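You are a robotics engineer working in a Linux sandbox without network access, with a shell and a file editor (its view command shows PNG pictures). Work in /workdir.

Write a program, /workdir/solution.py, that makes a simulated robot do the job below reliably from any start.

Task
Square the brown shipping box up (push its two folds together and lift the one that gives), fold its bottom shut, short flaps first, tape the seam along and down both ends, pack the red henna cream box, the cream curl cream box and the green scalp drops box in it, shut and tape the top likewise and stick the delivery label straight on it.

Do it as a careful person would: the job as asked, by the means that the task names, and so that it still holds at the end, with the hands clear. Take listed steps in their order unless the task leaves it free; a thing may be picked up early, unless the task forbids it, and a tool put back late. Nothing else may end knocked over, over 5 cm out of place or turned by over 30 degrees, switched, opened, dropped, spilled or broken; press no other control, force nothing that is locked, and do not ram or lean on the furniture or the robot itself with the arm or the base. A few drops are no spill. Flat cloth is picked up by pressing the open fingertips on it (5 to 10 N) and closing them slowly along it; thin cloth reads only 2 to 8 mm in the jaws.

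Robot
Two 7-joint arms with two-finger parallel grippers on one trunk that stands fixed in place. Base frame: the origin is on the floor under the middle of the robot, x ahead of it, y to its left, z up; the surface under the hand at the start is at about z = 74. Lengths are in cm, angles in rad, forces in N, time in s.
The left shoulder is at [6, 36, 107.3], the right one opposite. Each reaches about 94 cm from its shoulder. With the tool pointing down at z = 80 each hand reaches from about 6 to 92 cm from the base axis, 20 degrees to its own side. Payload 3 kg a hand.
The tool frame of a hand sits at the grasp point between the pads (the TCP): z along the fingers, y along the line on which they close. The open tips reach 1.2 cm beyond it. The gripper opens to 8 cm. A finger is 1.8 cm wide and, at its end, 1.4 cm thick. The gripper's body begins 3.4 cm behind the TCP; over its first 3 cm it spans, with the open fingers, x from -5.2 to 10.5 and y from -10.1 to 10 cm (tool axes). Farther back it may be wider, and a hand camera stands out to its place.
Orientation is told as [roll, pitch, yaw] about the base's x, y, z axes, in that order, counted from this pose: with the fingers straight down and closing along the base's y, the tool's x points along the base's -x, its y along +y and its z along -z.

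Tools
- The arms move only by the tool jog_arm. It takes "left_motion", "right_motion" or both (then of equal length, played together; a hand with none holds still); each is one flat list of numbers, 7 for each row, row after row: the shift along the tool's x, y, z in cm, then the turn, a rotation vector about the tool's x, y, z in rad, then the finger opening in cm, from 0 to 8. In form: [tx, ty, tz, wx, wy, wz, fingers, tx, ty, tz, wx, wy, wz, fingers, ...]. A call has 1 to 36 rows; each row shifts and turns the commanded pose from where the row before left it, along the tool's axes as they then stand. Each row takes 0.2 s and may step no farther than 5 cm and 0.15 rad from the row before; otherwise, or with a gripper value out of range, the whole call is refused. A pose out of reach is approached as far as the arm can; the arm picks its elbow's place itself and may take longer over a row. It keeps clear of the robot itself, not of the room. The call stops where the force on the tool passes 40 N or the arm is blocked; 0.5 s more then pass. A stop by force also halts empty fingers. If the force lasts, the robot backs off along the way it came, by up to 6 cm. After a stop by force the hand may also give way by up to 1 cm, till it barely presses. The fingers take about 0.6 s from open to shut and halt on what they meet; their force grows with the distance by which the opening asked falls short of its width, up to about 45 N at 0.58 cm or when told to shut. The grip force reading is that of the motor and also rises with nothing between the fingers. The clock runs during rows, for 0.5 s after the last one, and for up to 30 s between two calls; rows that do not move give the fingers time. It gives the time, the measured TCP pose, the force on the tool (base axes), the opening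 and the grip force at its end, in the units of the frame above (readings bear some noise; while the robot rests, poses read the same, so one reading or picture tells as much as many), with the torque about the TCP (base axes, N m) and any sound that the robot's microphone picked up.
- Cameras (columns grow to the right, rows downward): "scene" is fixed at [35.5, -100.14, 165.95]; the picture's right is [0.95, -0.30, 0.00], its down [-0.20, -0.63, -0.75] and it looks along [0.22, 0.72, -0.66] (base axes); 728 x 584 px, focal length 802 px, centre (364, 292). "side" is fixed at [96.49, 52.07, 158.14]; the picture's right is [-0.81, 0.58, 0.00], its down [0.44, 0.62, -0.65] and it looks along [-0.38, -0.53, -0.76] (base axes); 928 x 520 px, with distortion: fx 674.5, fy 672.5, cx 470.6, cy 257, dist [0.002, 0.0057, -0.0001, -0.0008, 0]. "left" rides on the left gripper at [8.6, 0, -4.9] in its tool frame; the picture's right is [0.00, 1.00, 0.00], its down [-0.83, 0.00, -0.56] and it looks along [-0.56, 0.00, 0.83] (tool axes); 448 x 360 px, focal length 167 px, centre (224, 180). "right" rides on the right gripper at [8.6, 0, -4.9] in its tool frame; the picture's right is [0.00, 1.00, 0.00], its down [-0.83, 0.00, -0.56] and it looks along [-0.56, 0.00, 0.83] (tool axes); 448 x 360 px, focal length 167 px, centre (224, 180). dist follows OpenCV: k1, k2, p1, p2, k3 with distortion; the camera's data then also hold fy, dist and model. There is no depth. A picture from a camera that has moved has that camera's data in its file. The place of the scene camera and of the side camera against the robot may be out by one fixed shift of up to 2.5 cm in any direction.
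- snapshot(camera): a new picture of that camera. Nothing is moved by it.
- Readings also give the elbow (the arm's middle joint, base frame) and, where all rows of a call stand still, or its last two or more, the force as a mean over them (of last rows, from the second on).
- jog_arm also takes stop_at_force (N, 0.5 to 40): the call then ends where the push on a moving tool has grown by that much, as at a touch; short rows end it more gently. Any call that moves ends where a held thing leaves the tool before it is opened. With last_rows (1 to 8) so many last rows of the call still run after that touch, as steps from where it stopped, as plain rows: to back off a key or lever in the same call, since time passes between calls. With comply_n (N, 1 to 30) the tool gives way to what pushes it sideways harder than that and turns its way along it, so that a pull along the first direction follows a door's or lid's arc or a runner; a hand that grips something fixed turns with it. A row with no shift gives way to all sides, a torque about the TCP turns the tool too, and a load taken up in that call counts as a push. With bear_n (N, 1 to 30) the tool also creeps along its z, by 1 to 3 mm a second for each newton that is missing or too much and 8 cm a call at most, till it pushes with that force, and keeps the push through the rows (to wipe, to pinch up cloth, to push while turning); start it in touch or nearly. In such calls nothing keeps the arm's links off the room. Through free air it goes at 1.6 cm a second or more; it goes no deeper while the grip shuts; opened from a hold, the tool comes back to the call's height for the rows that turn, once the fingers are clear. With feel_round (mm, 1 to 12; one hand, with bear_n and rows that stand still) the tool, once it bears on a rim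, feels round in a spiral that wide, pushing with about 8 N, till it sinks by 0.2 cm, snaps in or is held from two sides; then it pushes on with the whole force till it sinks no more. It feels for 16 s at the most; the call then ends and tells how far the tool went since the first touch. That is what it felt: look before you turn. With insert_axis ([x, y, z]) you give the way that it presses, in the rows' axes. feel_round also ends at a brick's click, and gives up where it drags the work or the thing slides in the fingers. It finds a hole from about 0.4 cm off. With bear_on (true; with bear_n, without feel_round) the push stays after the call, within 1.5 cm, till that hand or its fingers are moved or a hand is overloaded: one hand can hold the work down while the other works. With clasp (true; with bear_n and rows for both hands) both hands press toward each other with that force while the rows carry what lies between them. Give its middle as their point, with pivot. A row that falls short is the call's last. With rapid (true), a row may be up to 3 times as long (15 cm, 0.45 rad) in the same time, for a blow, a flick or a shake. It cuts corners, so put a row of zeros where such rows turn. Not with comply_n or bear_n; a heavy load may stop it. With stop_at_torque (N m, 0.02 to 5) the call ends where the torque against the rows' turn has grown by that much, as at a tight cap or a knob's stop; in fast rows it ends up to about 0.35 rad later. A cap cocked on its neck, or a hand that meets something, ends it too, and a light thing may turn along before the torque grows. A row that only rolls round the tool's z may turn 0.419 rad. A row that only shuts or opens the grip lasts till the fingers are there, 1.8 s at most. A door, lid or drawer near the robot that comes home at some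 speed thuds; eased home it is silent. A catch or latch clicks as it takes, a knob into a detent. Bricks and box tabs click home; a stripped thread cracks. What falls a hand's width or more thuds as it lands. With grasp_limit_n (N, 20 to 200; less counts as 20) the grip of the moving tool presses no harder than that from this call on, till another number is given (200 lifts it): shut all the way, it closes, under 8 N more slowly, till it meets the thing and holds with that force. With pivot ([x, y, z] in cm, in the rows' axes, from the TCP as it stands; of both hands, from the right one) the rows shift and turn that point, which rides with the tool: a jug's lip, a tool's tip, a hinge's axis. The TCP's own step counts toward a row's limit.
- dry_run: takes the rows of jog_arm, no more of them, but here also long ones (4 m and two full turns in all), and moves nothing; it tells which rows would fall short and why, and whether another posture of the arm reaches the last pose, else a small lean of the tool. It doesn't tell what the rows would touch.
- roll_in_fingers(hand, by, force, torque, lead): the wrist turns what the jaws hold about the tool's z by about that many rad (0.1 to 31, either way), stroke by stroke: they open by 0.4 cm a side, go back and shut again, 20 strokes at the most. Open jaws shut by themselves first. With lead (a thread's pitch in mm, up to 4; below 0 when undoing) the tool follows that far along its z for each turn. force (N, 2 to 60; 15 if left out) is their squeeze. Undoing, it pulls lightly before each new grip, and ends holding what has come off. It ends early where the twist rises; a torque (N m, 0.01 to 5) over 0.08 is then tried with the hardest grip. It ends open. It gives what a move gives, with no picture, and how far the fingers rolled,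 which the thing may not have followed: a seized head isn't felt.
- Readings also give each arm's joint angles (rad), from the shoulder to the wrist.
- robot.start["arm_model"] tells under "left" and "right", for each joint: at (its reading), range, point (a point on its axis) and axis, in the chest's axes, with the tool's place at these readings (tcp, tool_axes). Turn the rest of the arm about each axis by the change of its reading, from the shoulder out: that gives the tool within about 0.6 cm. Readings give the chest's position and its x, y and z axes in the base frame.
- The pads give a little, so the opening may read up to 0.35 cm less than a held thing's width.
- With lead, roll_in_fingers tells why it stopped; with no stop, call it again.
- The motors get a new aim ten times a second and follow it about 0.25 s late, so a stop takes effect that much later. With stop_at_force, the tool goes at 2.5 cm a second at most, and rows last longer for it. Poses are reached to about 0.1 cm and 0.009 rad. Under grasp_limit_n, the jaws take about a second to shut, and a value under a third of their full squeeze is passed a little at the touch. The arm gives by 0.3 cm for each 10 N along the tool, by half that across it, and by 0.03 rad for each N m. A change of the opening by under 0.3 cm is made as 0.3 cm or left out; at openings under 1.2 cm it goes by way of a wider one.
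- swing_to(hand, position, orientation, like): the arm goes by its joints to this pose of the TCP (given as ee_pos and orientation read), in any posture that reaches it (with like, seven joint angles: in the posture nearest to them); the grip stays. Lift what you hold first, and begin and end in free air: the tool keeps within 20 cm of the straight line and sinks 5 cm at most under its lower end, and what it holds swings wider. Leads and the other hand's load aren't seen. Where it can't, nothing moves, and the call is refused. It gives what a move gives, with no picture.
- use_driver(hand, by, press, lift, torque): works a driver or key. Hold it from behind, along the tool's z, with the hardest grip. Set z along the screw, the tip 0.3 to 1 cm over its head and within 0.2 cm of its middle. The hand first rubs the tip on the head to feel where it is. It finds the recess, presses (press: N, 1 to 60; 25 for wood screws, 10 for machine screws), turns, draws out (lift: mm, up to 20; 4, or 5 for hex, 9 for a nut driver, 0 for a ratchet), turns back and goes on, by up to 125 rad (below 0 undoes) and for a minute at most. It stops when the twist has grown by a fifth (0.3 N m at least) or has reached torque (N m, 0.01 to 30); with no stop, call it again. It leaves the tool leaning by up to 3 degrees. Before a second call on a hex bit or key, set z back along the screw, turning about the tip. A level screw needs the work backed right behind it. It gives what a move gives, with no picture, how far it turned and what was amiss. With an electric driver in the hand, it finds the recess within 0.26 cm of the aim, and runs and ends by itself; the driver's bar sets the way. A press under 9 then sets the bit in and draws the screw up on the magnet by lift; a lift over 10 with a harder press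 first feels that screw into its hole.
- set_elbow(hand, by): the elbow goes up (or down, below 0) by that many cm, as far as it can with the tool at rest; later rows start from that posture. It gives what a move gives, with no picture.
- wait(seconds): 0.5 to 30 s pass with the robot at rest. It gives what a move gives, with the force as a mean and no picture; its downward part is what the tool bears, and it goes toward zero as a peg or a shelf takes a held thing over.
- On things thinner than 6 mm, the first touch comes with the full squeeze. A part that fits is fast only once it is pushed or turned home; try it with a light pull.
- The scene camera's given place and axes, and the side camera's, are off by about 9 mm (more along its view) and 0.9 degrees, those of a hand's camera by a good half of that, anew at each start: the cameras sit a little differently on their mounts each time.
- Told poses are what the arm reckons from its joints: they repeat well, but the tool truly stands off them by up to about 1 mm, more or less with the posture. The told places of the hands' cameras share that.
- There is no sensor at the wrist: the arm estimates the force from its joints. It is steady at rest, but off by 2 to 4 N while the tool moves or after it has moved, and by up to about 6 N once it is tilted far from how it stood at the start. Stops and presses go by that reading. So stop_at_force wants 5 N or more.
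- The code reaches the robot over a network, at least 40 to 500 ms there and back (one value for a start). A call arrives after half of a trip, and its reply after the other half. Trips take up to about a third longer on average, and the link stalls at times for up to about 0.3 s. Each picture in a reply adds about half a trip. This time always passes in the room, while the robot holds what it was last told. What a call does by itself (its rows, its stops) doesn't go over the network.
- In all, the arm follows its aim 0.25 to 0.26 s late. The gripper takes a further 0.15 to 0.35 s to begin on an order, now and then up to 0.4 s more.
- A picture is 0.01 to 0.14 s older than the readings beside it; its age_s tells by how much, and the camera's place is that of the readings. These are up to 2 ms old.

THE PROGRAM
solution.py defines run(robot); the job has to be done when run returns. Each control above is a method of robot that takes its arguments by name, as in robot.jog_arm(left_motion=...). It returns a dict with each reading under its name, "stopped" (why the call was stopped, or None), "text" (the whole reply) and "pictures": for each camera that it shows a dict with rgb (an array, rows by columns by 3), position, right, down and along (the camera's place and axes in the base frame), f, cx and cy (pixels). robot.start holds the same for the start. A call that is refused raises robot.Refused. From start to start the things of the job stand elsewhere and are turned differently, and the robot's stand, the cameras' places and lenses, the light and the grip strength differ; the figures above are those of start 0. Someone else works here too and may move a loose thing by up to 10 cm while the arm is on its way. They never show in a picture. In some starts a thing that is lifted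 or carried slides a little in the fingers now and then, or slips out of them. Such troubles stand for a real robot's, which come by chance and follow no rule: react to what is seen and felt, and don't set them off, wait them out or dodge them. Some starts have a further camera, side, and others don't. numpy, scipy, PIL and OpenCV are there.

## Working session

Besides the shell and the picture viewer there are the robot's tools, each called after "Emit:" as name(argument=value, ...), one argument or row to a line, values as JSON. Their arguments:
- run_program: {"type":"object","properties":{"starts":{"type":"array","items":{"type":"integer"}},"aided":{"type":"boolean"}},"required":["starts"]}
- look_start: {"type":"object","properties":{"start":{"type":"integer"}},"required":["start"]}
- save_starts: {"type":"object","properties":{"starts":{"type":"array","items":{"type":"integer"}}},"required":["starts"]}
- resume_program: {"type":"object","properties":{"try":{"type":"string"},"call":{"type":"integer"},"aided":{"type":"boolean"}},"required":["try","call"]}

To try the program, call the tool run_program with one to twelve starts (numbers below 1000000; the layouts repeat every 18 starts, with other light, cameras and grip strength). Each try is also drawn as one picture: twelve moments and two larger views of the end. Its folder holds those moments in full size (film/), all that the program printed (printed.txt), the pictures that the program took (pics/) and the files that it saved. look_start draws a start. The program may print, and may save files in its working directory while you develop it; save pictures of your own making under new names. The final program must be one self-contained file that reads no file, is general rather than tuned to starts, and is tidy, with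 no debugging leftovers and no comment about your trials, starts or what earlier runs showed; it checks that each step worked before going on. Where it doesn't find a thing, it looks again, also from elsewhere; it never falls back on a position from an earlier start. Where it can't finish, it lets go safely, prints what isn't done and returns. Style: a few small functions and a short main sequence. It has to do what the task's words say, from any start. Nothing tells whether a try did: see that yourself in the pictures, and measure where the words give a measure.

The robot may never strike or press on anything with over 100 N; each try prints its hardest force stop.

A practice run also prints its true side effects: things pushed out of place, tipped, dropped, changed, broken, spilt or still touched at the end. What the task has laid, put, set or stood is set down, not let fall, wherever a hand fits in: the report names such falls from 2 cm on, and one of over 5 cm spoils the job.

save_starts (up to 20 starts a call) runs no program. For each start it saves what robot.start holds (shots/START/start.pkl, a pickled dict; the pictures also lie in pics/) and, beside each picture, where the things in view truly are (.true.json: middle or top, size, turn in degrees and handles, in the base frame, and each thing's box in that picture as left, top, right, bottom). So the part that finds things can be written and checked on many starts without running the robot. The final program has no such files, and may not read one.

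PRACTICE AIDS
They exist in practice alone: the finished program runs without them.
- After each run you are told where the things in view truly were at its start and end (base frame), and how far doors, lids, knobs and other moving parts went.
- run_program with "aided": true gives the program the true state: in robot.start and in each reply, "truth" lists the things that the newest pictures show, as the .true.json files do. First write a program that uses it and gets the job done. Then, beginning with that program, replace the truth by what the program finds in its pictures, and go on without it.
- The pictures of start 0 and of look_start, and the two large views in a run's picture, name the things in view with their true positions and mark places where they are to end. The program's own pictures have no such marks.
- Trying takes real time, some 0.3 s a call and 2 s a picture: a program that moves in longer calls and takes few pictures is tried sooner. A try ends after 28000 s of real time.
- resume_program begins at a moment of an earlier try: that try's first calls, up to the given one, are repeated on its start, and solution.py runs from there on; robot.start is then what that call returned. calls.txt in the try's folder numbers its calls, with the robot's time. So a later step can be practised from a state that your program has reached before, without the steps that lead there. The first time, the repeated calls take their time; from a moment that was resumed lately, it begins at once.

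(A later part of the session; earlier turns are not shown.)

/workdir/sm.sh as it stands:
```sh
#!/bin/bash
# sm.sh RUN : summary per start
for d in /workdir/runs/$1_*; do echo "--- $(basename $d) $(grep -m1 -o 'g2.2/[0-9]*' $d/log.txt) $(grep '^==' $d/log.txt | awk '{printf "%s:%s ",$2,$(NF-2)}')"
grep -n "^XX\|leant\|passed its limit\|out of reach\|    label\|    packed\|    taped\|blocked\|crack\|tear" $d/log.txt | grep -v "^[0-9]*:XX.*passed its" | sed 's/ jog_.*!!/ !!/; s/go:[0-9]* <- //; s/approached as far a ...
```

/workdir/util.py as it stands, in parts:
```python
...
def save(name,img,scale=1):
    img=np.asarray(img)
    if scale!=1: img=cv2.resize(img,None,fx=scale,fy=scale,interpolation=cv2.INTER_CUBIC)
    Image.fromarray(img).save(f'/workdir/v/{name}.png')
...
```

Emit:
run_program(
  starts=[99,74,100,101,102,104,105,106],
  aided=true,
)

```text
start 99: the program ran to its end; ended at 785 s after 423 calls; force stops 0; side effects: none; picture: runs/090_start99/film.png
truly, at the start (base frame, cm): brown shipping box middle [71.3, -13.0, 74.2], turned -119.0 degrees; red henna cream box middle [57.2, 6.6, 75.8], turned 89.0 degrees; brown shipping box inside top [67.4, -10.9, 82.8], turned -119.0 degrees; cream curl cream box middle [58.1, 18.9, 75.9], turned -94.0 degrees; green scalp drops box middle [55.3, 30.1, 75.8], turned -72.0 degrees; delivery label middle [78.4, 14.7, 81.5], turned -72.0 degrees; brown shipping box back bottom flap middle [54.9, -23.4, 75.2], turned to 0.0 degrees (shut 90.0, open 0.0); brown shipping box right bottom flap middle [53.5, -26.6, 74.5], turned to -0.0 degrees (shut 90.0, open 0.0); brown shipping box back wall middle [63.1, -27.9, 75.2], turned to 178.0 degrees (shut 90.0, open 0.0); brown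 shipping box front bottom flap middle [63.1, -8.5, 74.2], turned to 0.0 degrees (shut 90.0, open 0.0); brown shipping box left bottom flap middle [65.1, -5.6, 74.9], turned to 0.0 degrees (shut 90.0, open 0.0); brown shipping box right wall middle [61.4, -31.0, 74.5], turned to 2.0 degrees (shut 90.0, open 0.0); brown shipping box left wall middle [73.0, -10.0, 74.9], turned to 2.0 degrees (shut 90.0, open 0.0); brown shipping box back top flap middle [71.3, -32.4, 75.2], turned to 0.0 degrees (shut 90.0, open 0.0); brown shipping box right top flap middle [69.2, -35.3, 74.5], turned to -0.0 degrees (shut 90.0, open 0.0); label feeder middle [80.8, 15.5, 77.7], turned -72.0 degrees
truly, at the end (base frame, cm): brown shipping box middle [58.9, -23.3, 79.2], turned -151.0 degrees; red henna cream box middle [54.5, -15.3, 80.1], turned 30.0 degrees; brown shipping box inside top [54.6, -15.7, 74.8], turned -151.0 degrees; cream curl cream box middle [56.5, -14.2, 76.5], turned -154.0 degrees; green scalp drops box middle [52.0, -17.0, 76.4], turned 30.0 degrees; delivery label middle [57.2, -18.8, 84.5], turned -60.0 degrees; brown shipping box right top flap middle [47.7, -19.6, 83.9], turned to 90.0 degrees (shut 90.0, open 0.0); brown shipping box front top flap middle [56.8, -19.5, 84.3], turned to 90.2 degrees (shut 90.0, open 0.0); brown shipping box right wall middle [44.0, -21.7, 79.2], turned to 89.5 degrees (shut 90.0, open 0.0); red tape gun middle [72.6, -49.4, 76.9], turned 32.0 degrees; brown shipping box back top flap middle [52.4, -12.0, 84.3], turned to 90.2 degrees (shut 90.0, open 0.0); brown shipping box back wall middle [50.3, -8.2, 79.2], turned to 90.5 degrees (shut 90.0, open 0.0)
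truly, parts that move: brown shipping box back bottom flap turns from 90 (shut) to 0 (open) degrees: 0 at the start, -3.3 to 90.3 on the way, 90 at the end; brown shipping box right bottom flap turns from 90 (shut) to 0 (open) degrees: -0 at the start, -0 to 145.8 on the way, 89.7 at the end; brown shipping box back wall turns from 90 (shut) to 0 (open) degrees: 178 at the start, 82.6 to 178 on the way, 90.5 at the end; brown shipping box front bottom flap turns from 90 (shut) to 0 (open) degrees: 0 at the start, -4.8 to 90.3 on the way, 90 at the end; brown shipping box left bottom flap turns from 90 (shut) to 0 (open) degrees: 0 at the start, 0 to 145.1 on the way, 89.7 at the end; brown shipping box right wall turns from 90 (shut) to 0 (open) degrees: 2 at the start, 2 to 97.4 on the way, 89.5 at the end; brown shipping box left wall turns from 90 (shut) to 0 (open) degrees: 2 at the start, 2 to 97.4 on the way, 89.5 at the end; brown shipping box back top flap turns from 90 (shut) to 0 (open) degrees: 0 at the start, -1.5 to 90.3 on the way, 90.2 at the end
step 7 call 202 trouble: the green carton was not gripped
done 423 785.4

start 74: the program ran to its end; ended at 854 s after 451 calls; force stops 0; side effects: none; picture: runs/090_start74/film.png
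truly, at the start (base frame, cm): brown shipping box middle [70.6, -16.3, 74.2], turned -79.0 degrees; red henna cream box middle [55.9, 2.2, 75.8], turned -84.0 degrees; brown shipping box inside top [66.2, -17.2, 82.8], turned -79.0 degrees; cream curl cream box middle [44.5, 21.7, 75.9], turned -123.0 degrees; green scalp drops box middle [70.7, 22.1, 75.8], turned 92.0 degrees; delivery label middle [80.2, 10.6, 81.5], turned -77.0 degrees; brown shipping box front bottom flap middle [61.4, -18.1, 74.2], turned to 0.0 degrees (shut 90.0, open 0.0); brown shipping box left bottom flap middle [61.1, -14.6, 74.9], turned to 0.0 degrees (shut 90.0, open 0.0); brown shipping box back bottom flap middle [64.5, -34.8, 75.2], turned to 0.0 degrees (shut 90.0, open 0.0); brown shipping box left wall middle [69.9, -12.9, 74.9], turned to 2.0 degrees (shut 90.0, open 0.0); brown shipping box right bottom flap middle [65.6, -38.1, 74.5], turned to -0.0 degrees (shut 90.0, open 0.0); brown shipping box back wall middle [73.8, -33.0, 75.2], turned to 178.0 degrees (shut 90.0, open 0.0); brown shipping box right wall middle [74.4, -36.5, 74.5], turned to 2.0 degrees (shut 90.0, open 0.0); brown shipping box left top flap middle [78.7, -11.2, 74.9], turned to 0.0 degrees (shut 90.0, open 0.0); brown shipping box front top flap middle [79.8, -14.6, 74.2], turned to 0.0 degrees (shut 90.0, open 0.0); red tape gun middle [53.6, -48.6, 76.9], turned -14.0 degrees
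truly, at the end (base frame, cm): brown shipping box middle [59.4, -22.7, 79.2], turned -150.0 degrees; red henna cream box middle [54.8, -15.3, 80.1], turned -148.0 degrees; brown shipping box inside top [55.1, -15.2, 74.8], turned -150.0 degrees; cream curl cream box middle [56.9, -14.0, 76.5], turned -150.0 degrees; green scalp drops box middle [52.1, -16.6, 76.4], turned -150.0 degrees; delivery label middle [57.2, -18.8, 84.5], turned -60.0 degrees; red tape gun middle [52.9, -49.3, 76.9], turned -13.0 degrees; brown shipping box right top flap middle [48.0, -19.1, 83.9], turned to 90.0 degrees (shut 90.0, open 0.0); brown shipping box front top flap middle [57.3, -19.0, 84.3], turned to 90.2 degrees (shut 90.0, open 0.0); brown shipping box right wall middle [44.3, -21.4, 79.2], turned to 88.3 degrees (shut 90.0, open 0.0); brown shipping box back top flap middle [52.5, -11.7, 84.3], turned to 90.2 degrees (shut 90.0, open 0.0); brown shipping box back wall middle [50.3, -7.9, 79.2], turned to 91.7 degrees (shut 90.0, open 0.0)
truly, parts that move: brown shipping box front bottom flap turns from 90 (shut) to 0 (open) degrees: 0 at the start, -4.3 to 90.3 on the way, 90 at the end; brown shipping box left bottom flap turns from 90 (shut) to 0 (open) degrees: 0 at the start, 0 to 146.2 on the way, 89.7 at the end; brown shipping box back bottom flap turns from 90 (shut) to 0 (open) degrees: 0 at the start, -9.1 to 90.3 on the way, 90 at the end; brown shipping box left wall turns from 90 (shut) to 0 (open) degrees: 2 at the start, 2 to 102.7 on the way, 88.3 at the end; brown shipping box right bottom flap turns from 90 (shut) to 0 (open) degrees: -0 at the start, -0 to 148.7 on the way, 89.9 at the end; brown shipping box back wall turns from 90 (shut) to 0 (open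) degrees: 178 at the start, 77.4 to 178 on the way, 91.7 at the end; brown shipping box right wall turns from 90 (shut) to 0 (open) degrees: 2 at the start, 2 to 102.7 on the way, 88.3 at the end; brown shipping box left top flap turns from 90 (shut) to 0 (open) degrees: 0 at the start, 0 to 147.4 on the way, 90 at the end
step 7 call 230 trouble: the fingers did not pass the green carton
done 451 854.0

start 100: the program ran to its end; ended at 819 s after 411 calls; force stops 0; side effects: none; picture: runs/090_start100/film.png
truly, at the start (base frame, cm): brown shipping box middle [57.6, -13.2, 74.2], turned -75.0 degrees; red henna cream box middle [57.1, 4.3, 75.8], turned -89.0 degrees; brown shipping box inside top [53.3, -14.4, 82.8], turned -75.0 degrees; cream curl cream box middle [52.4, 17.6, 75.9], turned 50.0 degrees; green scalp drops box middle [67.0, 35.8, 75.8], turned 93.0 degrees; delivery label middle [76.6, 8.7, 81.5], turned -55.0 degrees; brown shipping box back wall middle [62.0, -29.7, 75.2], turned to 178.0 degrees (shut 90.0, open 0.0); brown shipping box back bottom flap middle [52.9, -32.1, 75.2], turned to 0.0 degrees (shut 90.0, open 0.0); brown shipping box left wall middle [56.7, -9.8, 74.9], turned to 2.0 degrees (shut 90.0, open 0.0); brown shipping box right wall middle [62.9, -33.1, 74.5], turned to 2.0 degrees (shut 90.0, open 0.0); brown shipping box front bottom flap middle [48.5, -15.7, 74.2], turned to 0.0 degrees (shut 90.0, open 0.0); brown shipping box back top flap middle [71.0, -27.3, 75.2], turned to 0.0 degrees (shut 90.0, open 0.0); brown shipping box left bottom flap middle [48.0, -12.2, 74.9], turned to 0.0 degrees (shut 90.0, open 0.0); brown shipping box right bottom flap middle [54.2, -35.4,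 74.5], turned to -0.0 degrees (shut 90.0, open 0.0); brown shipping box front top flap middle [66.7, -10.8, 74.2], turned to 0.0 degrees (shut 90.0, open 0.0); brown shipping box left top flap middle [65.4, -7.5, 74.9], turned to 0.0 degrees (shut 90.0, open 0.0)
truly, at the end (base frame, cm): brown shipping box middle [56.5, -27.2, 79.2], turned -176.0 degrees; red henna cream box middle [55.7, -18.3, 80.1], turned -175.0 degrees; brown shipping box inside top [55.8, -18.5, 74.8], turned -176.0 degrees; cream curl cream box middle [58.0, -18.1, 76.5], turned 4.0 degrees; green scalp drops box middle [52.6, -18.7, 76.4], turned 4.0 degrees; delivery label middle [55.3, -22.6, 84.5], turned -86.0 degrees; brown shipping box front top flap middle [56.2, -22.9, 84.3], turned to 90.2 degrees (shut 90.0, open 0.0); brown shipping box right top flap middle [47.8, -19.0, 83.9], turned to 90.0 degrees (shut 90.0, open 0.0); red tape gun middle [68.8, -49.1, 76.9], turned 3.0 degrees; brown shipping box right wall middle [43.5, -19.5, 79.2], turned to 88.5 degrees (shut 90.0, open 0.0); brown shipping box left top flap middle [63.5, -18.1, 83.9], turned to 90.0 degrees (shut 90.0, open 0.0); brown shipping box back top flap middle [55.1, -14.2, 84.3], turned to 90.2 degrees (shut 90.0, open 0.0); brown shipping box front bottom flap middle [56.2, -22.9, 74.2], turned to 90.0 degrees (shut 90.0, open 0.0); brown shipping box right bottom flap middle [47.8, -19.0, 74.5], turned to 89.7 degrees (shut 90.0, open 0.0)
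truly, parts that move: brown shipping box back wall turns from 90 (shut) to 0 (open) degrees: 178 at the start, 77 to 178 on the way, 91.5 at the end; brown shipping box back bottom flap turns from 90 (shut) to 0 (open) degrees: 0 at the start, -9.7 to 90.4 on the way, 90 at the end; brown shipping box left wall turns from 90 (shut) to 0 (open) degrees: 2 at the start, 2 to 103 on the way, 88.5 at the end; brown shipping box right wall turns from 90 (shut) to 0 (open) degrees: 2 at the start, 2 to 103 on the way, 88.5 at the end; brown shipping box front bottom flap turns from 90 (shut) to 0 (open) degrees: 0 at the start, -3.8 to 90.4 on the way, 90 at the end; brown shipping box back top flap turns from 90 (shut) to 0 (open) degrees: 0 at the start, -4.9 to 90.3 on the way, 90.2 at the end; brown shipping box left bottom flap turns from 90 (shut) to 0 (open) degrees: 0 at the start, 0 to 146.8 on the way, 89.7 at the end; brown shipping box right bottom flap turns from 90 (shut) to 0 (open) degrees: -0 at the start, -0 to 146 on the way, 89.7 at the end
done 411 819.3

start 101: the program ran to its end; ended at 848 s after 403 calls; force stops 0; side effects: none; picture: runs/090_start101/film.png
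truly, at the start (base frame, cm): brown shipping box middle [53.9, -17.8, 74.2], turned -80.0 degrees; red henna cream box middle [54.9, 1.3, 75.8], turned -98.0 degrees; brown shipping box inside top [49.5, -18.6, 82.8], turned -80.0 degrees; cream curl cream box middle [54.3, 10.4, 75.9], turned -87.0 degrees; green scalp drops box middle [60.0, 19.9, 75.8], turned -96.0 degrees; delivery label middle [74.9, 15.3, 81.5], turned -121.0 degrees; brown shipping box back wall middle [56.8, -34.5, 75.2], turned to 178.0 degrees (shut 90.0, open 0.0); brown shipping box left wall middle [53.2, -14.4, 74.9], turned to 2.0 degrees (shut 90.0, open 0.0); brown shipping box front bottom flap middle [44.6, -19.5, 74.2], turned to 0.0 degrees (shut 90.0, open 0.0); brown shipping box back bottom flap middle [47.6, -36.2, 75.2], turned to 0.0 degrees (shut 90.0, open 0.0); brown shipping box left bottom flap middle [44.4, -15.9, 74.9], turned to 0.0 degrees (shut 90.0, open 0.0); brown shipping box front top flap middle [63.1, -16.2, 74.2], turned to 0.0 degrees (shut 90.0, open 0.0); brown shipping box right wall middle [57.4, -38.0, 74.5], turned to 2.0 degrees (shut 90.0, open 0.0); brown shipping box back top flap middle [66.1, -32.9, 75.2], turned to 0.0 degrees (shut 90.0, open 0.0); brown shipping box left top flap middle [62.1, -12.8, 74.9], turned to 0.0 degrees (shut 90.0, open 0.0); brown shipping box right bottom flap middle [48.6, -39.6, 74.5], turned to -0.0 degrees (shut 90.0, open 0.0)
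truly, at the end (base frame, cm): brown shipping box middle [59.0, -22.9, 79.2], turned -150.0 degrees; red henna cream box middle [54.4, -15.5, 80.1], turned -148.0 degrees; brown shipping box inside top [54.6, -15.4, 74.8], turned -150.0 degrees; cream curl cream box middle [56.2, -14.4, 76.5], turned -149.0 degrees; green scalp drops box middle [51.8, -16.9, 76.4], turned -149.0 degrees; delivery label middle [56.8, -18.9, 84.5], turned -60.0 degrees; brown shipping box right top flap middle [47.5, -19.4, 83.9], turned to 90.0 degrees (shut 90.0, open 0.0); brown shipping box front top flap middle [56.8, -19.2, 84.3], turned to 90.2 degrees (shut 90.0, open 0.0); brown shipping box right wall middle [43.8, -21.6, 79.2], turned to 88.3 degrees (shut 90.0, open 0.0); red tape gun middle [72.8, -54.9, 76.9], turned 0.0 degrees; brown shipping box back top flap middle [52.0, -11.9, 84.3], turned to 90.2 degrees (shut 90.0, open 0.0); label feeder middle [77.1, 14.0, 77.7], turned -120.0 degrees; brown shipping box back wall middle [49.9, -8.1, 79.2], turned to 91.7 degrees (shut 90.0, open 0.0); brown shipping box right bottom flap middle [47.5, -19.4, 74.5], turned to 89.7 degrees (shut 90.0, open 0.0)
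truly, parts that move: brown shipping box back wall turns from 90 (shut) to 0 (open) degrees: 178 at the start, 79.6 to 178 on the way, 91.7 at the end; brown shipping box left wall turns from 90 (shut) to 0 (open) degrees: 2 at the start, 2 to 100.4 on the way, 88.3 at the end; brown shipping box front bottom flap turns from 90 (shut) to 0 (open) degrees: 0 at the start, -4.7 to 90.4 on the way, 90 at the end; brown shipping box back bottom flap turns from 90 (shut) to 0 (open) degrees: 0 at the start, -6.1 to 90.4 on the way, 90 at the end; brown shipping box left bottom flap turns from 90 (shut) to 0 (open) degrees: 0 at the start, 0 to 148.5 on the way, 89.7 at the end; brown shipping box front top flap turns from 90 (shut) to 0 (open) degrees: 0 at the start, -1.8 to 90.3 on the way, 90.2 at the end; brown shipping box right wall turns from 90 (shut) to 0 (open) degrees: 2 at the start, 2 to 100.4 on the way, 88.3 at the end; brown shipping box back top flap turns from 90 (shut) to 0 (open) degrees: 0 at the start, -1.5 to 90.3 on the way, 90.2 at the end
done 403 848.3

start 102: the program ran to its end; ended at 853 s after 397 calls; force stops 0; side effects: none; picture: runs/090_start102/film.png
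truly, at the start (base frame, cm): brown shipping box middle [54.1, -9.4, 74.2], turned -71.0 degrees; red henna cream box middle [65.4, 13.2, 75.8], turned -95.0 degrees; brown shipping box inside top [49.9, -10.9, 82.8], turned -71.0 degrees; cream curl cream box middle [37.2, 13.4, 75.9], turned -18.0 degrees; green scalp drops box middle [67.4, 26.5, 75.8], turned 94.0 degrees; delivery label middle [79.1, 12.4, 81.5], turned -90.0 degrees; brown shipping box back wall middle [59.7, -25.5, 75.2], turned to 178.0 degrees (shut 90.0, open 0.0); brown shipping box back top flap middle [68.6, -22.4, 75.2], turned to 0.0 degrees (shut 90.0, open 0.0); brown shipping box right wall middle [60.9, -28.8, 74.5], turned to 2.0 degrees (shut 90.0, open 0.0); brown shipping box right top flap middle [69.4, -25.8, 74.5], turned to -0.0 degrees (shut 90.0, open 0.0); brown shipping box back bottom flap middle [50.9, -28.6, 75.2], turned to 0.0 degrees (shut 90.0, open 0.0); brown shipping box right bottom flap middle [52.4, -31.8, 74.5], turned to -0.0 degrees (shut 90.0, open 0.0); brown shipping box front top flap middle [63.0, -6.3, 74.2], turned to 0.0 degrees (shut 90.0, open 0.0); brown shipping box left wall middle [52.9, -6.1, 74.9], turned to 2.0 degrees (shut 90.0, open 0.0); brown shipping box left top flap middle [61.4, -3.1, 74.9], turned to 0.0 degrees (shut 90.0, open 0.0); brown shipping box front bottom flap middle [45.2, -12.5, 74.2], turned to 0.0 degrees (shut 90.0, open 0.0)
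truly, at the end (base frame, cm): brown shipping box middle [58.7, -23.0, 79.2], turned -150.0 degrees; red henna cream box middle [54.3, -15.3, 80.1], turned -149.0 degrees; brown shipping box inside top [54.4, -15.5, 74.8], turned -150.0 degrees; cream curl cream box middle [56.1, -14.0, 76.5], turned 28.0 degrees; green scalp drops box middle [51.6, -16.9, 76.4], turned -150.0 degrees; delivery label middle [56.2, -19.0, 84.5], turned -60.0 degrees; brown shipping box right top flap middle [47.4, -19.4, 83.9], turned to 90.0 degrees (shut 90.0, open 0.0); brown shipping box front top flap middle [56.6, -19.3, 84.3], turned to 90.2 degrees (shut 90.0, open 0.0); brown shipping box right wall middle [43.6, -21.6, 79.2], turned to 88.8 degrees (shut 90.0, open 0.0); brown shipping box back top flap middle [51.9, -11.8, 84.3], turned to 90.2 degrees (shut 90.0, open 0.0); brown shipping box back wall middle [49.8, -8.1, 79.2], turned to 91.2 degrees (shut 90.0, open 0.0); brown shipping box right bottom flap middle [47.4, -19.4, 74.5], turned to 89.7 degrees (shut 90.0, open 0.0)
truly, parts that move: brown shipping box back wall turns from 90 (shut) to 0 (open) degrees: 178 at the start, 79.7 to 178 on the way, 91.2 at the end; brown shipping box back top flap turns from 90 (shut) to 0 (open) degrees: 0 at the start, -0.1 to 90.3 on the way, 90.2 at the end; brown shipping box right wall turns from 90 (shut) to 0 (open) degrees: 2 at the start, 2 to 100.3 on the way, 88.8 at the end; brown shipping box right top flap turns from 90 (shut) to 0 (open) degrees: -0 at the start, -0 to 146.4 on the way, 90 at the end; brown shipping box back bottom flap turns from 90 (shut) to 0 (open) degrees: 0 at the start, -6.6 to 90.4 on the way, 90 at the end; brown shipping box right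 bottom flap turns from 90 (shut) to 0 (open) degrees: -0 at the start, -0 to 145.5 on the way, 89.7 at the end; brown shipping box front top flap turns from 90 (shut) to 0 (open) degrees: 0 at the start, 0 to 90.3 on the way, 90.2 at the end; brown shipping box left wall turns from 90 (shut) to 0 (open) degrees: 2 at the start, 2 to 100.3 on the way, 88.8 at the end
done 397 852.9

start 104: the program ran to its end; ended at 900 s after 484 calls; force stops 0; side effects: none; picture: runs/090_start104/film.png
truly, at the start (base frame, cm): brown shipping box middle [61.5, -28.6, 74.2], turned -104.0 degrees; red henna cream box middle [65.0, -9.7, 75.8], turned 92.0 degrees; brown shipping box inside top [57.2, -27.5, 82.8], turned -104.0 degrees; cream curl cream box middle [46.5, -3.3, 75.9], turned 152.0 degrees; green scalp drops box middle [47.0, 15.0, 75.8], turned 117.0 degrees; delivery label middle [68.4, 7.3, 81.5], turned -80.0 degrees; brown shipping box front bottom flap middle [52.4, -26.2, 74.2], turned to 0.0 degrees (shut 90.0, open 0.0); brown shipping box left bottom flap middle [53.7, -22.9, 74.9], turned to 0.0 degrees (shut 90.0, open 0.0); brown shipping box back bottom flap middle [48.2, -42.7, 75.2], turned to 0.0 degrees (shut 90.0, open 0.0); brown shipping box left wall middle [62.4, -25.2, 74.9], turned to 2.0 degrees (shut 90.0, open 0.0); brown shipping box back wall middle [57.3, -45.0, 75.2], turned to 178.0 degrees (shut 90.0, open 0.0); brown shipping box right bottom flap middle [47.7, -46.2, 74.5], turned to -0.0 degrees (shut 90.0, open 0.0); brown shipping box right wall middle [56.5, -48.4, 74.5], turned to 2.0 degrees (shut 90.0, open 0.0); brown shipping box left top flap middle [71.1, -27.4, 74.9], turned to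 0.0 degrees (shut 90.0, open 0.0); brown shipping box front top flap middle [70.6, -30.9, 74.2], turned to 0.0 degrees (shut 90.0, open 0.0); brown shipping box back top flap middle [66.4, -47.3, 75.2], turned to 0.0 degrees (shut 90.0, open 0.0)
truly, at the end (base frame, cm): brown shipping box middle [55.9, -25.6, 79.2], turned -175.0 degrees; red henna cream box middle [55.1, -16.7, 80.1], turned 6.0 degrees; brown shipping box inside top [55.1, -16.9, 74.8], turned -175.0 degrees; cream curl cream box middle [57.2, -16.5, 76.5], turned -176.0 degrees; green scalp drops box middle [52.0, -17.0, 76.4], turned -175.0 degrees; delivery label middle [55.4, -21.0, 84.5], turned -85.0 degrees; brown shipping box front top flap middle [55.5, -21.3, 84.3], turned to 90.2 degrees (shut 90.0, open 0.0); brown shipping box right top flap middle [47.0, -17.6, 83.9], turned to 89.9 degrees (shut 90.0, open 0.0); red tape gun middle [54.5, -71.4, 76.9], turned 18.0 degrees; brown shipping box right wall middle [42.8, -18.0, 79.2], turned to 88.5 degrees (shut 90.0, open 0.0); label feeder middle [71.0, 7.7, 77.7], turned -80.0 degrees; brown shipping box left top flap middle [62.7, -16.4, 83.9], turned to 89.9 degrees (shut 90.0, open 0.0); brown shipping box back top flap middle [54.3, -12.6, 84.3], turned to 90.2 degrees (shut 90.0, open 0.0); brown shipping box front bottom flap middle [55.5, -21.3, 74.2], turned to 90.0 degrees (shut 90.0, open 0.0); brown shipping box back wall middle [53.9, -8.3, 79.2], turned to 91.5 degrees (shut 90.0, open 0.0)
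truly, parts that move: brown shipping box front bottom flap turns from 90 (shut) to 0 (open) degrees: 0 at the start, -3.6 to 90.3 on the way, 90 at the end; brown shipping box left bottom flap turns from 90 (shut) to 0 (open) degrees: 0 at the start, 0 to 146.1 on the way, 89.7 at the end; brown shipping box back bottom flap turns from 90 (shut) to 0 (open) degrees: 0 at the start, -9.6 to 90.3 on the way, 90 at the end; brown shipping box left wall turns from 90 (shut) to 0 (open) degrees: 2 at the start, 2 to 103.1 on the way, 88.5 at the end; brown shipping box back wall turns from 90 (shut) to 0 (open) degrees: 178 at the start, 76.9 to 178 on the way, 91.5 at the end; brown shipping box right bottom flap turns from 90 (shut) to 0 (open) degrees: -0 at the start, -0 to 149.2 on the way, 89.7 at the end; brown shipping box right wall turns from 90 (shut) to 0 (open) degrees: 2 at the start, 2 to 103.1 on the way, 88.5 at the end; brown shipping box left top flap turns from 90 (shut) to 0 (open) degrees: 0 at the start, -0.8 to 146.4 on the way, 89.9 at the end
step 1 call 42 trouble: the red slipped out of the hand
step 9 call 307 trouble: the red slipped out of the hand
done 484 899.5

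start 105: the program ran to its end; ended at 789 s after 420 calls; force stops 0; side effects: none; picture: runs/090_start105/film.png
truly, at the start (base frame, cm): brown shipping box middle [63.2, -19.5, 74.2], turned -98.0 degrees; red henna cream box middle [52.0, -0.8, 75.8], turned -88.0 degrees; brown shipping box inside top [58.7, -18.9, 82.8], turned -98.0 degrees; cream curl cream box middle [67.0, 8.3, 75.9], turned 34.0 degrees; green scalp drops box middle [47.3, 20.4, 75.8], turned 57.0 degrees; delivery label middle [79.7, -2.1, 81.5], turned -88.0 degrees; brown shipping box back bottom flap middle [51.5, -35.0, 75.2], turned to 0.0 degrees (shut 90.0, open 0.0); brown shipping box right bottom flap middle [51.3, -38.6, 74.5], turned to -0.0 degrees (shut 90.0, open 0.0); brown shipping box back wall middle [60.7, -36.4, 75.2], turned to 178.0 degrees (shut 90.0, open 0.0); brown shipping box right wall middle [60.2, -39.9, 74.5], turned to 2.0 degrees (shut 90.0, open 0.0); brown shipping box back top flap middle [70.0, -37.7, 75.2], turned to 0.0 degrees (shut 90.0, open 0.0); brown shipping box right top flap middle [69.1, -41.1, 74.5], turned to -0.0 degrees (shut 90.0, open 0.0); brown shipping box front bottom flap middle [53.9, -18.2, 74.2], turned to 0.0 degrees (shut 90.0, open 0.0); brown shipping box left bottom flap middle [54.8, -14.8, 74.9], turned to 0.0 degrees (shut 90.0, open 0.0); label feeder middle [82.3, -2.0, 77.7], turned -88.0 degrees; brown shipping box left wall middle [63.7, -16.1, 74.9], turned to 2.0 degrees (shut 90.0, open 0.0)
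truly, at the end (base frame, cm): brown shipping box middle [52.8, -27.7, 79.2], turned 180.0 degrees; red henna cream box middle [52.7, -18.5, 80.1], turned -179.0 degrees; brown shipping box inside top [52.8, -19.0, 74.8], turned 180.0 degrees; cream curl cream box middle [54.9, -18.7, 76.5], turned 0.0 degrees; green scalp drops box middle [49.7, -18.8, 76.4], turned 0.0 degrees; delivery label middle [52.7, -23.1, 84.5], turned -91.0 degrees; brown shipping box front top flap middle [52.8, -23.4, 84.3], turned to 90.2 degrees (shut 90.0, open 0.0); brown shipping box right top flap middle [44.8, -18.9, 83.9], turned to 89.9 degrees (shut 90.0, open 0.0); brown shipping box left top flap middle [60.6, -19.1, 83.9], turned to 89.9 degrees (shut 90.0, open 0.0); brown shipping box back top flap middle [52.6, -14.6, 84.3], turned to 90.2 degrees (shut 90.0, open 0.0); brown shipping box right wall middle [40.5, -18.9, 79.2], turned to 89.1 degrees (shut 90.0, open 0.0); brown shipping box front bottom flap middle [52.8, -23.4, 74.2], turned to 90.0 degrees (shut 90.0, open 0.0); brown shipping box left wall middle [64.9, -19.0, 79.2], turned to 89.1 degrees (shut 90.0, open 0.0); brown shipping box right bottom flap middle [44.8, -18.9, 74.5], turned to 89.7 degrees (shut 90.0, open 0.0)
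truly, parts that move: brown shipping box back bottom flap turns from 90 (shut) to 0 (open) degrees: 0 at the start, -4.4 to 90.5 on the way, 90 at the end; brown shipping box right bottom flap turns from 90 (shut) to 0 (open) degrees: -0 at the start, -0 to 146.3 on the way, 89.7 at the end; brown shipping box back wall turns from 90 (shut) to 0 (open) degrees: 178 at the start, 80.9 to 178 on the way, 90.9 at the end; brown shipping box right wall turns from 90 (shut) to 0 (open) degrees: 2 at the start, 2 to 99.1 on the way, 89.1 at the end; brown shipping box back top flap turns from 90 (shut) to 0 (open) degrees: 0 at the start, -2.5 to 90.3 on the way, 90.2 at the end; brown shipping box right top flap turns from 90 (shut) to 0 (open) degrees: -0 at the start, -0 to 146.6 on the way, 89.9 at the end; brown shipping box front bottom flap turns from 90 (shut) to 0 (open) degrees: 0 at the start, -4.6 to 90.3 on the way, 90 at the end; brown shipping box left bottom flap turns from 90 (shut) to 0 (open) degrees: 0 at the start, 0 to 155.7 on the way, 89.7 at the end
done 420 788.5

start 106: the program ran to its end; ended at 937 s after 451 calls; force stops 0; side effects: none; picture: runs/090_start106/film.png
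truly, at the start (base frame, cm): red henna cream box middle [61.1, -10.6, 75.8], turned -95.0 degrees; brown shipping box inside top [63.0, -33.4, 82.8], turned -72.0 degrees; cream curl cream box middle [57.1, 3.3, 75.9], turned -81.0 degrees; green scalp drops box middle [77.8, 7.4, 75.8], turned -11.0 degrees; delivery label middle [86.2, -8.2, 81.5], turned -78.0 degrees; brown shipping box left bottom flap middle [57.6, -31.5, 74.9], turned to 0.0 degrees (shut 90.0, open 0.0); brown shipping box front bottom flap middle [58.3, -34.9, 74.2], turned to 0.0 degrees (shut 90.0, open 0.0); brown shipping box left wall middle [66.1, -28.6, 74.9], turned to 2.0 degrees (shut 90.0, open 0.0); brown shipping box back bottom flap middle [63.6, -51.1, 75.2], turned to 0.0 degrees (shut 90.0, open 0.0)
truly, at the end (base frame, cm): brown shipping box middle [53.2, -25.4, 79.2], turned -166.0 degrees; red henna cream box middle [50.9, -17.0, 80.1], turned -165.0 degrees; brown shipping box inside top [51.0, -17.0, 74.8], turned -166.0 degrees; cream curl cream box middle [53.1, -16.3, 76.5], turned -168.0 degrees; green scalp drops box middle [48.1, -17.7, 76.4], turned 14.0 degrees; delivery label middle [52.5, -21.1, 84.5], turned -75.0 degrees; brown shipping box front top flap middle [52.1, -21.2, 84.3], turned to 90.2 degrees (shut 90.0, open 0.0); brown shipping box right top flap middle [43.3, -18.9, 83.9], turned to 89.9 degrees (shut 90.0, open 0.0); brown shipping box right wall middle [39.1, -20.0, 79.2], turned to 88.9 degrees (shut 90.0, open 0.0); brown shipping box left top flap middle [58.5, -15.1, 83.9], turned to 89.9 degrees (shut 90.0, open 0.0); brown shipping box back top flap middle [49.7, -12.8, 84.3], turned to 90.2 degrees (shut 90.0, open 0.0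); brown shipping box front bottom flap middle [52.1, -21.2, 74.2], turned to 90.0 degrees (shut 90.0, open 0.0); red tape gun middle [67.9, -69.8, 76.9], turned -8.0 degrees; brown shipping box back wall middle [48.6, -8.6, 79.2], turned to 91.1 degrees (shut 90.0, open 0.0); brown shipping box right bottom flap middle [43.3, -18.9, 74.5], turned to 89.7 degrees (shut 90.0, open 0.0)
truly, parts that move: brown shipping box left bottom flap turns from 90 (shut) to 0 (open) degrees: 0 at the start, 0 to 146 on the way, 89.7 at the end; brown shipping box front bottom flap turns from 90 (shut) to 0 (open) degrees: 0 at the start, -3.7 to 90.3 on the way, 90 at the end; brown shipping box left wall turns from 90 (shut) to 0 (open) degrees: 2 at the start, 2 to 102.7 on the way, 88.9 at the end; brown shipping box back bottom flap turns from 90 (shut) to 0 (open) degrees: 0 at the start, -9.3 to 90.4 on the way, 90 at the end; brown shipping box right bottom flap turns from 90 (shut) to 0 (open) degrees: -0 at the start, -0 to 144.6 on the way, 89.7 at the end; brown shipping box back wall turns from 90 (shut) to 0 (open) degrees: 178 at the start, 77.3 to 178 on the way, 91.1 at the end; brown shipping box right wall turns from 90 (shut) to 0 (open) degrees: 2 at the start, 2 to 102.7 on the way, 88.9 at the end; brown shipping box left top flap turns from 90 (shut) to 0 (open) degrees: 0 at the start, -1.1 to 147.2 on the way, 89.9 at the end
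step 1 call 40 trouble: the fingers did not pass the red carton
done 451 936.4
```

```bash
cd /workdir && ./sm.sh 090 && ls runs/090_start104 runs/090_start104/film
```

```text
--- 090_start100 g2.2/39 0:0 1:15 2:61 3:86 4:98 5:120 6:175 7:206 8:232 9:258 10:284 11:306 12:361 13:406 
    taped True True snap
P -3.0,-0.1 90.1 1.00 | P 1.7,-0.1 89.9 0.90 | P -0.2,0 89.9 0.85 | 
    taped True True snap snap
    label -1.0,-4.1 -1.3 1.0
--- 090_start101 g2.2/42 0:0 1:15 2:61 3:86 4:98 5:120 6:175 7:206 8:232 9:258 10:284 11:306 12:361 13:398 
    taped True True snap
P -2.7,0.2 90.2 1.00 | P 1.7,0 90.7 0.95 | P -0.1,0 90.3 0.80 | 
    taped True True snap snap
    label -0.3,-4.2 -0.3 1.0
--- 090_start102 g2.2/25 0:0 1:15 2:44 3:69 4:81 5:103 6:158 7:189 8:215 9:241 10:278 11:300 12:355 13:392 
    taped True True snap
P -2.9,0 90.1 1.00 | P 1.8,0.1 89.4 0.93 | P -0.1,0 90.2 0.88 | 
    taped True True snap snap snap
    label -0.3,-4.1 -0.4 1.0
--- 090_start104 g2.2/34 0:0 1:15 2:92 3:117 4:129 5:152 6:207 7:238 8:264 9:290 10:357 11:379 12:434 13:479 
XX pick:814 <- clear_zone:843 <- make_room:856 Trouble('the red slipped out of the hand')
    taped True True snap
P -2.9,0.2 89.6 1.00 | P 1.6,0.1 89.0 0.95 | 
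XX pack_carton:1272 <- <lambda>:1390 Trouble('the red slipped out of the hand')
P 2.2,-0.6 88.3 0.26 | P -0.1,0.1 89.7 0.78 | 
    taped True True snap thud snap
    label -0.1,-4.1 0 1.0
--- 090_start105 g2.2/27 0:0 1:15 2:61 3:86 4:98 5:121 6:176 7:207 8:241 9:267 10:293 11:315 12:370 13:415 
    taped True True snap
P -2.9,0.2 89.7 1.00 | P 1.7,0.1 90.9 0.94 | P -0.1,0.3 90.5 0.84 | 
    taped True True snap snap
    label -0.6,-4.2 -0.6 1.0
--- 090_start106 g2.2/31 0:0 1:15 2:90 3:115 4:127 5:149 6:204 7:235 8:272 9:298 10:324 11:346 12:401 13:446 
XX pick:809 <- clear_zone:843 <- make_room:856 Trouble('the fingers did not pass the red carton')
    taped True True snap
P -3.0,0 89.8 0.88 | P 1.6,0 89.0 0.98 | P -0.1,-0.2 90.0 0.76 | 
    taped True True snap snap
    label 0.2,-4.6 0.3 1.0
--- 090_start74 g2.2/43 0:0 1:15 2:73 3:98 4:110 5:132 6:187 7:218 8:280 9:306 10:332 11:354 12:409 13:446 
    taped True True snap
XX pick:809 <- pack_carton:1267 <- <lambda>:1390 Trouble('the fingers did not pass the green carton')
P -2.9,0 90.0 0.00 | P -2.8,0.3 90.4 1.00 | P 1.7,0 90.1 0.93 | P -0.2,0 91.0 0.84 | 
    taped True True snap snap
    label 0,-4.3 -0.3 1.0
--- 090_start99 g2.2/33 0:0 1:15 2:44 3:69 4:81 5:103 6:158 7:189 8:252 9:278 10:304 11:326 12:381 13:418 
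    taped True True snap
XX pick:812 <- pack_carton:1267 <- <lambda>:1390 Trouble('the green carton was not gripped')
P -2.9,0 90.0 0.00 | P -2.9,0.1 90.5 1.00 | P 1.9,0.1 88.8 0.95 | P -0.1,0.2 90.6 0.83 | 
    taped True True snap snap
    label 0,-4.2 -0.3 1.0
runs/090_start104:
calls.txt
film
film.png
log.txt
n015_survey.pkl
n026_held_cream.pkl
n074_held_red.pkl
n117_box.pkl
n129_box.pkl
n133_box.pkl
n143_box.pkl
n152_box.pkl
n158_box.pkl
n166_box.pkl
n202_box.pkl
n211_box.pkl
n219_box.pkl
n238_box.pkl
n242_box.pkl
n253_held_green.pkl
n256_held_green.pkl
n264_packed.pkl
n268_box.pkl
n279_held_cream.pkl
n282_held_cream.pkl
n290_packed.pkl
n294_box.pkl
n305_held_red.pkl
n317_box.pkl
n320_packed.pkl
n346_held_red.pkl
n349_held_red.pkl
n357_packed.pkl
n361_box.pkl
n370_box.pkl
n379_box.pkl
n385_box.pkl
n393_box.pkl
n429_box.pkl
n438_box.pkl
n446_box.pkl
n456_label.pkl
n464_label.pkl
pics
printed.txt
solution.py
state0.pkl
state1.pkl
state10.pkl
state11.pkl
state12.pkl
state13.pkl
state2.pkl
state3.pkl
state4.pkl
state5.pkl
state6.pkl
state7.pkl
state8.pkl
state9.pkl

runs/090_start104/film:
00_0s.png
01_50s.png
02_66s.png
03_104s.png
04_155s.png
05_231s.png
06_289s.png
07_406s.png
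08_561s.png
09_699s.png
10_777s.png
11_900s.png
```

View /workdir/runs/090_start104/film.png

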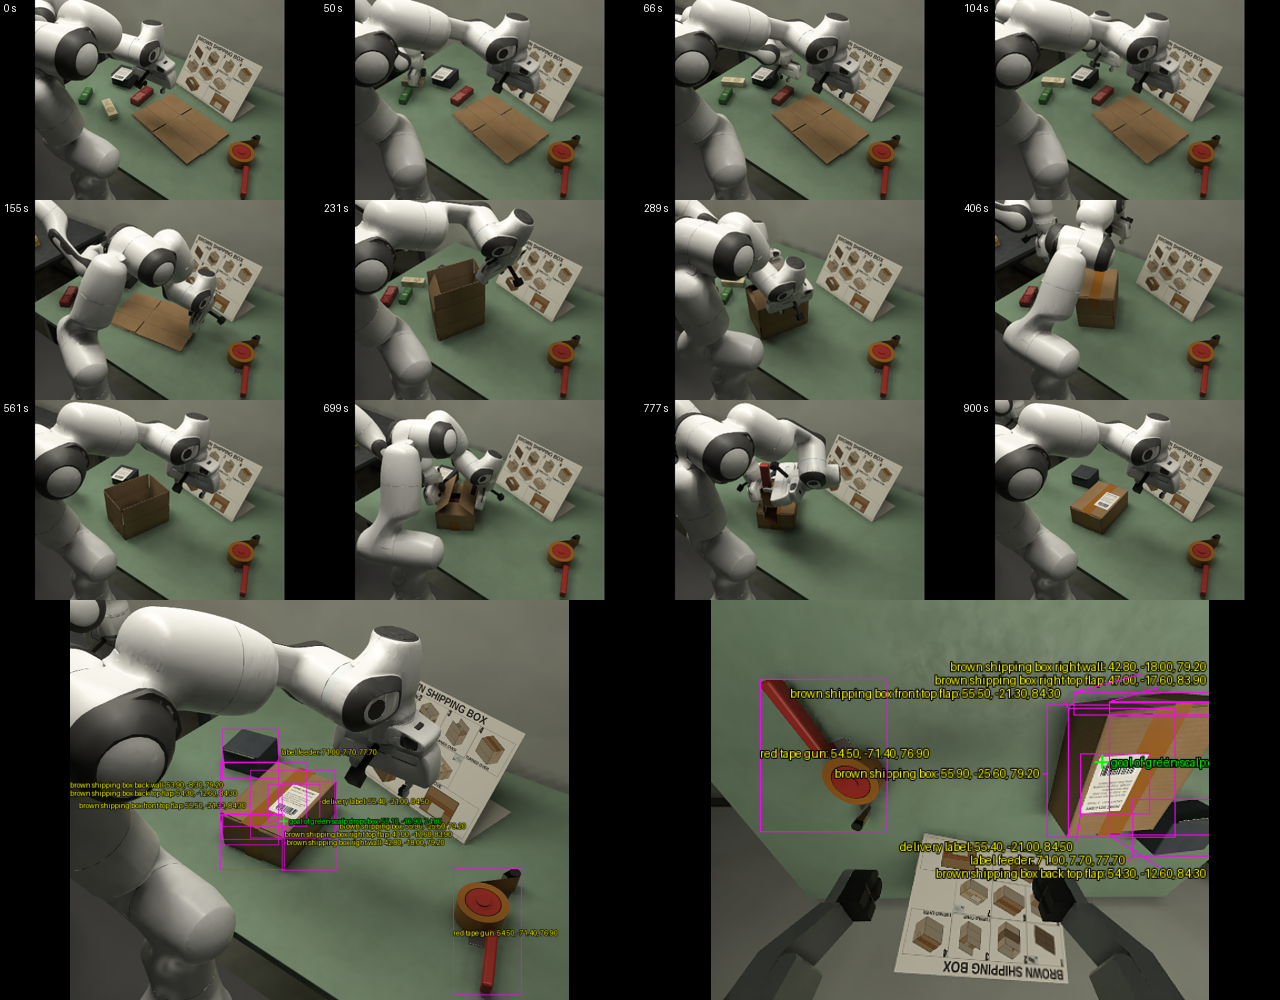

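```bash
cd /workdir && grep -n "run_gun" runs/090_start102/log.txt | sed 's/ jog_  */ /; s/ g8.0//g' | cut -c1-200 | tail -17; ls runs/090_start102/pics | tail -22; grep -c "snap snap snap" runs/08[269]*/log.txt runs/090*/log.txt | grep -v ":0"
```

```text
179:#141 run_gun:1195 |r 27.0,-31.2,94.2 e -0.2,-0.1,-0.1 F -11,-4,-6 g2.2/25 T1.03 !! heard: rip H -4.64,1.52,-0.04 t90 || W=88 rb=93 B 58.6,-23.1,87.6 y32 t90
180:#142 run_gun:1196 |r 37.5,-25.1,114.3 e -0.1,0.1,-0.1 F -2,1,-6 g2.2/25 T0.41 !! heard: snap H -4.59,1.68,-0.06 t89 || W=88 rb=91 B 58.5,-23.2,87.6 y31 t90
181:#143 run_gun:1197 |l 42.9,1.1,108.6 e 0,0,-0.1 F -1,0,1 |r 54.9,-40.5,114.2 e -0.1,0,-0.1 F -2,0,-7 g2.2/25 T0.37 H -4.54,1.74,-0.08 t89 || W=88 B 58.2,-23.1,87.6 y31 t90
399:#327 run_gun:1179 |l 46.7,-19.8,91.1 e 0.1,0,-0.1 F -1,-0,-1 H -4.27,1.70,0.22 t2 || W=89 bt=48 ft=49 lt=88 rt=88 B 58.8,-23.0,79.2 y-151 t90
400:#328 run_gun:1180 |l 46.8,-19.9,85.8 e 0.2,-0.1,0.6 F -2,0,14 g7.8 H -4.29,1.71,0.24 t2 || W=89 bt=90 ft=90 lt=90 rt=90 B 58.8,-23.0,79.2 y-151 t90
401:#329 run_gun:1181 |r 67.7,-7.8,98.7 e 0,0,0 F 0,1,-5 g2.2/26 T0.35 H -4.25,1.75,0.23 t91
402:#330 run_gun:1184 |r 63.9,-10.0,102.7 e 0.1,0.1,0.1 F 3,5,-7 g2.5/24 T-0.62 !! heard: rip H -4.11,2.31,0.20 t90
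403:#331 run_gun:1185 |r 66.0,-8.8,105.7 e 0,0,0 F -1,1,-6 g2.2/26 T0.45 H -4.58,1.70,0.13 t91
404:#332 run_gun:1186 |r 66.0,-8.8,104.6 e 0,0.1,1.8 F -1,1,-2 g2.2/25 T0.49 !! heard: rip stopped in row 6 (right hand): F changed by as much as was asked H -4.60,1.72,0.17 t91
406:#333 run_gun:1191 |l 46.8,-19.9,85.8 e 0.2,-0.1,0.6 F 5,-2,10 g7.9 |r 58.5,-13.1,104.6 e 0.1,0.1,0.5 F 1,2,10 g2.2/25 T0.29 !! heard: rip, rip H -4.64,1.68,0.14 t90
407:#334 run_gun:1192 |l 49.7,-9.2,86.7 e 0,0.1,0 F -1,-1,1 H -4.61,1.70,0.14 t90
408:#335 run_gun:1193 |l 49.8,-9.2,85.9 e 0.1,0.1,0.7 F -2,5,14 H -4.61,1.70,0.15 t90
409:#336 run_gun:1194 |r 30.6,-28.8,97.3 e 0,0,-0.2 F -2,0,-6 g2.2/26 T0.55 !! heard: rip, rip, rip H -4.59,1.71,0.12 t90
410:#337 run_gun:1194 |r 26.7,-31.1,89.1 e 0,0,-0.2 F 0,1,-8 g2.2/25 T0.41 !! heard: rip H -4.65,1.63,0.17 t90
411:#338 run_gun:1195 |r 27.4,-30.7,85.8 e -0.2,-0.1,-0.2 F -9,-3,-7 g2.4/25 T1.20 !! heard: rip, snap, rip H -4.64,1.39,0.13 t91 || W=89 bt=90 ft=90 lt=90 rt=90 B 59.1,-22.9,79.2 y-150 t90
412:#339 run_gun:1196 |r 37.9,-24.7,105.9 e 0,0,-0.1 F -1,1,-7 g2.2/25 T0.31 !! heard: snap H -4.58,1.65,0.11 t90
413:#340 run_gun:1197 |l 43.7,1.5,100.1 e 0.1,0.1,-0.1 F 0,-1,0 |r 55.2,-40.2,105.9 e 0,0,-0.1 F -1,2,-6 g2.2/25 T0.45 H -4.59,1.69,0.05 t90 || W=89 bt=90 ft=90 lt=90 rt=90 B 58.9,-22.8,79.2 y-150 t90
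367_right.json
367_right.png
394_right.json
394_right.png
397_left.json
397_left.png
398_right.json
398_right.png
400_left.json
400_left.png
402_right.json
402_right.png
406_left.json
406_left.png
408_right.json
408_right.png
413_left.json
413_left.png
418_left.json
418_left.png
427_right.json
427_right.png
```

```bash
cd /workdir && ls runs/090_start102/pics/*.png | tail -16 | xargs -n1 basename | tr '\n' ' '; ls runs/090_start101/pics/*.png | tail -16 | xargs -n1 basename | tr '\n' ' '; python3 - <<'E'
from PIL import Image
import glob
def pick(run):
    f=sorted(glob.glob(f'/workdir/runs/{run}/pics/*.png'))
    return f[-9:]
a=pick('090_start102'); print(a)
im=Image.new('RGB',(448*3,360*3))
for i,f in enumerate(a): im.paste(Image.open(f).convert('RGB').resize((448,360)),(448*(i%3),360*(i//3)))
im.save('/workdir/v/a.png')
E
```

```text
350_left.png 351_right.png 359_left.png 360_right.png 365_right.png 367_right.png 394_right.png 397_left.png 398_right.png 400_left.png 402_right.png 406_left.png 408_right.png 413_left.png 418_left.png 427_right.png 356_left.png 357_right.png 365_left.png 366_right.png 371_right.png 373_right.png 400_right.png 403_left.png 404_right.png 407_left.png 409_right.png 413_left.png 414_right.png 419_left.png 424_left.png 433_right.png ['/workdir/runs/090_start102/pics/397_left.png', '/workdir/runs/090_start102/pics/398_right.png', '/workdir/runs/090_start102/pics/400_left.png', '/workdir/runs/090_start102/pics/402_right.png', '/workdir/runs/090_start102/pics/406_left.png', '/workdir/runs/090_start102/pics/408_right.png', '/workdir/runs/090_start102/pics/413_left.png', '/workdir/runs/090_start102/pics/418_left.png', '/workdir/runs/090_start102/pics/427_right.png']
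```

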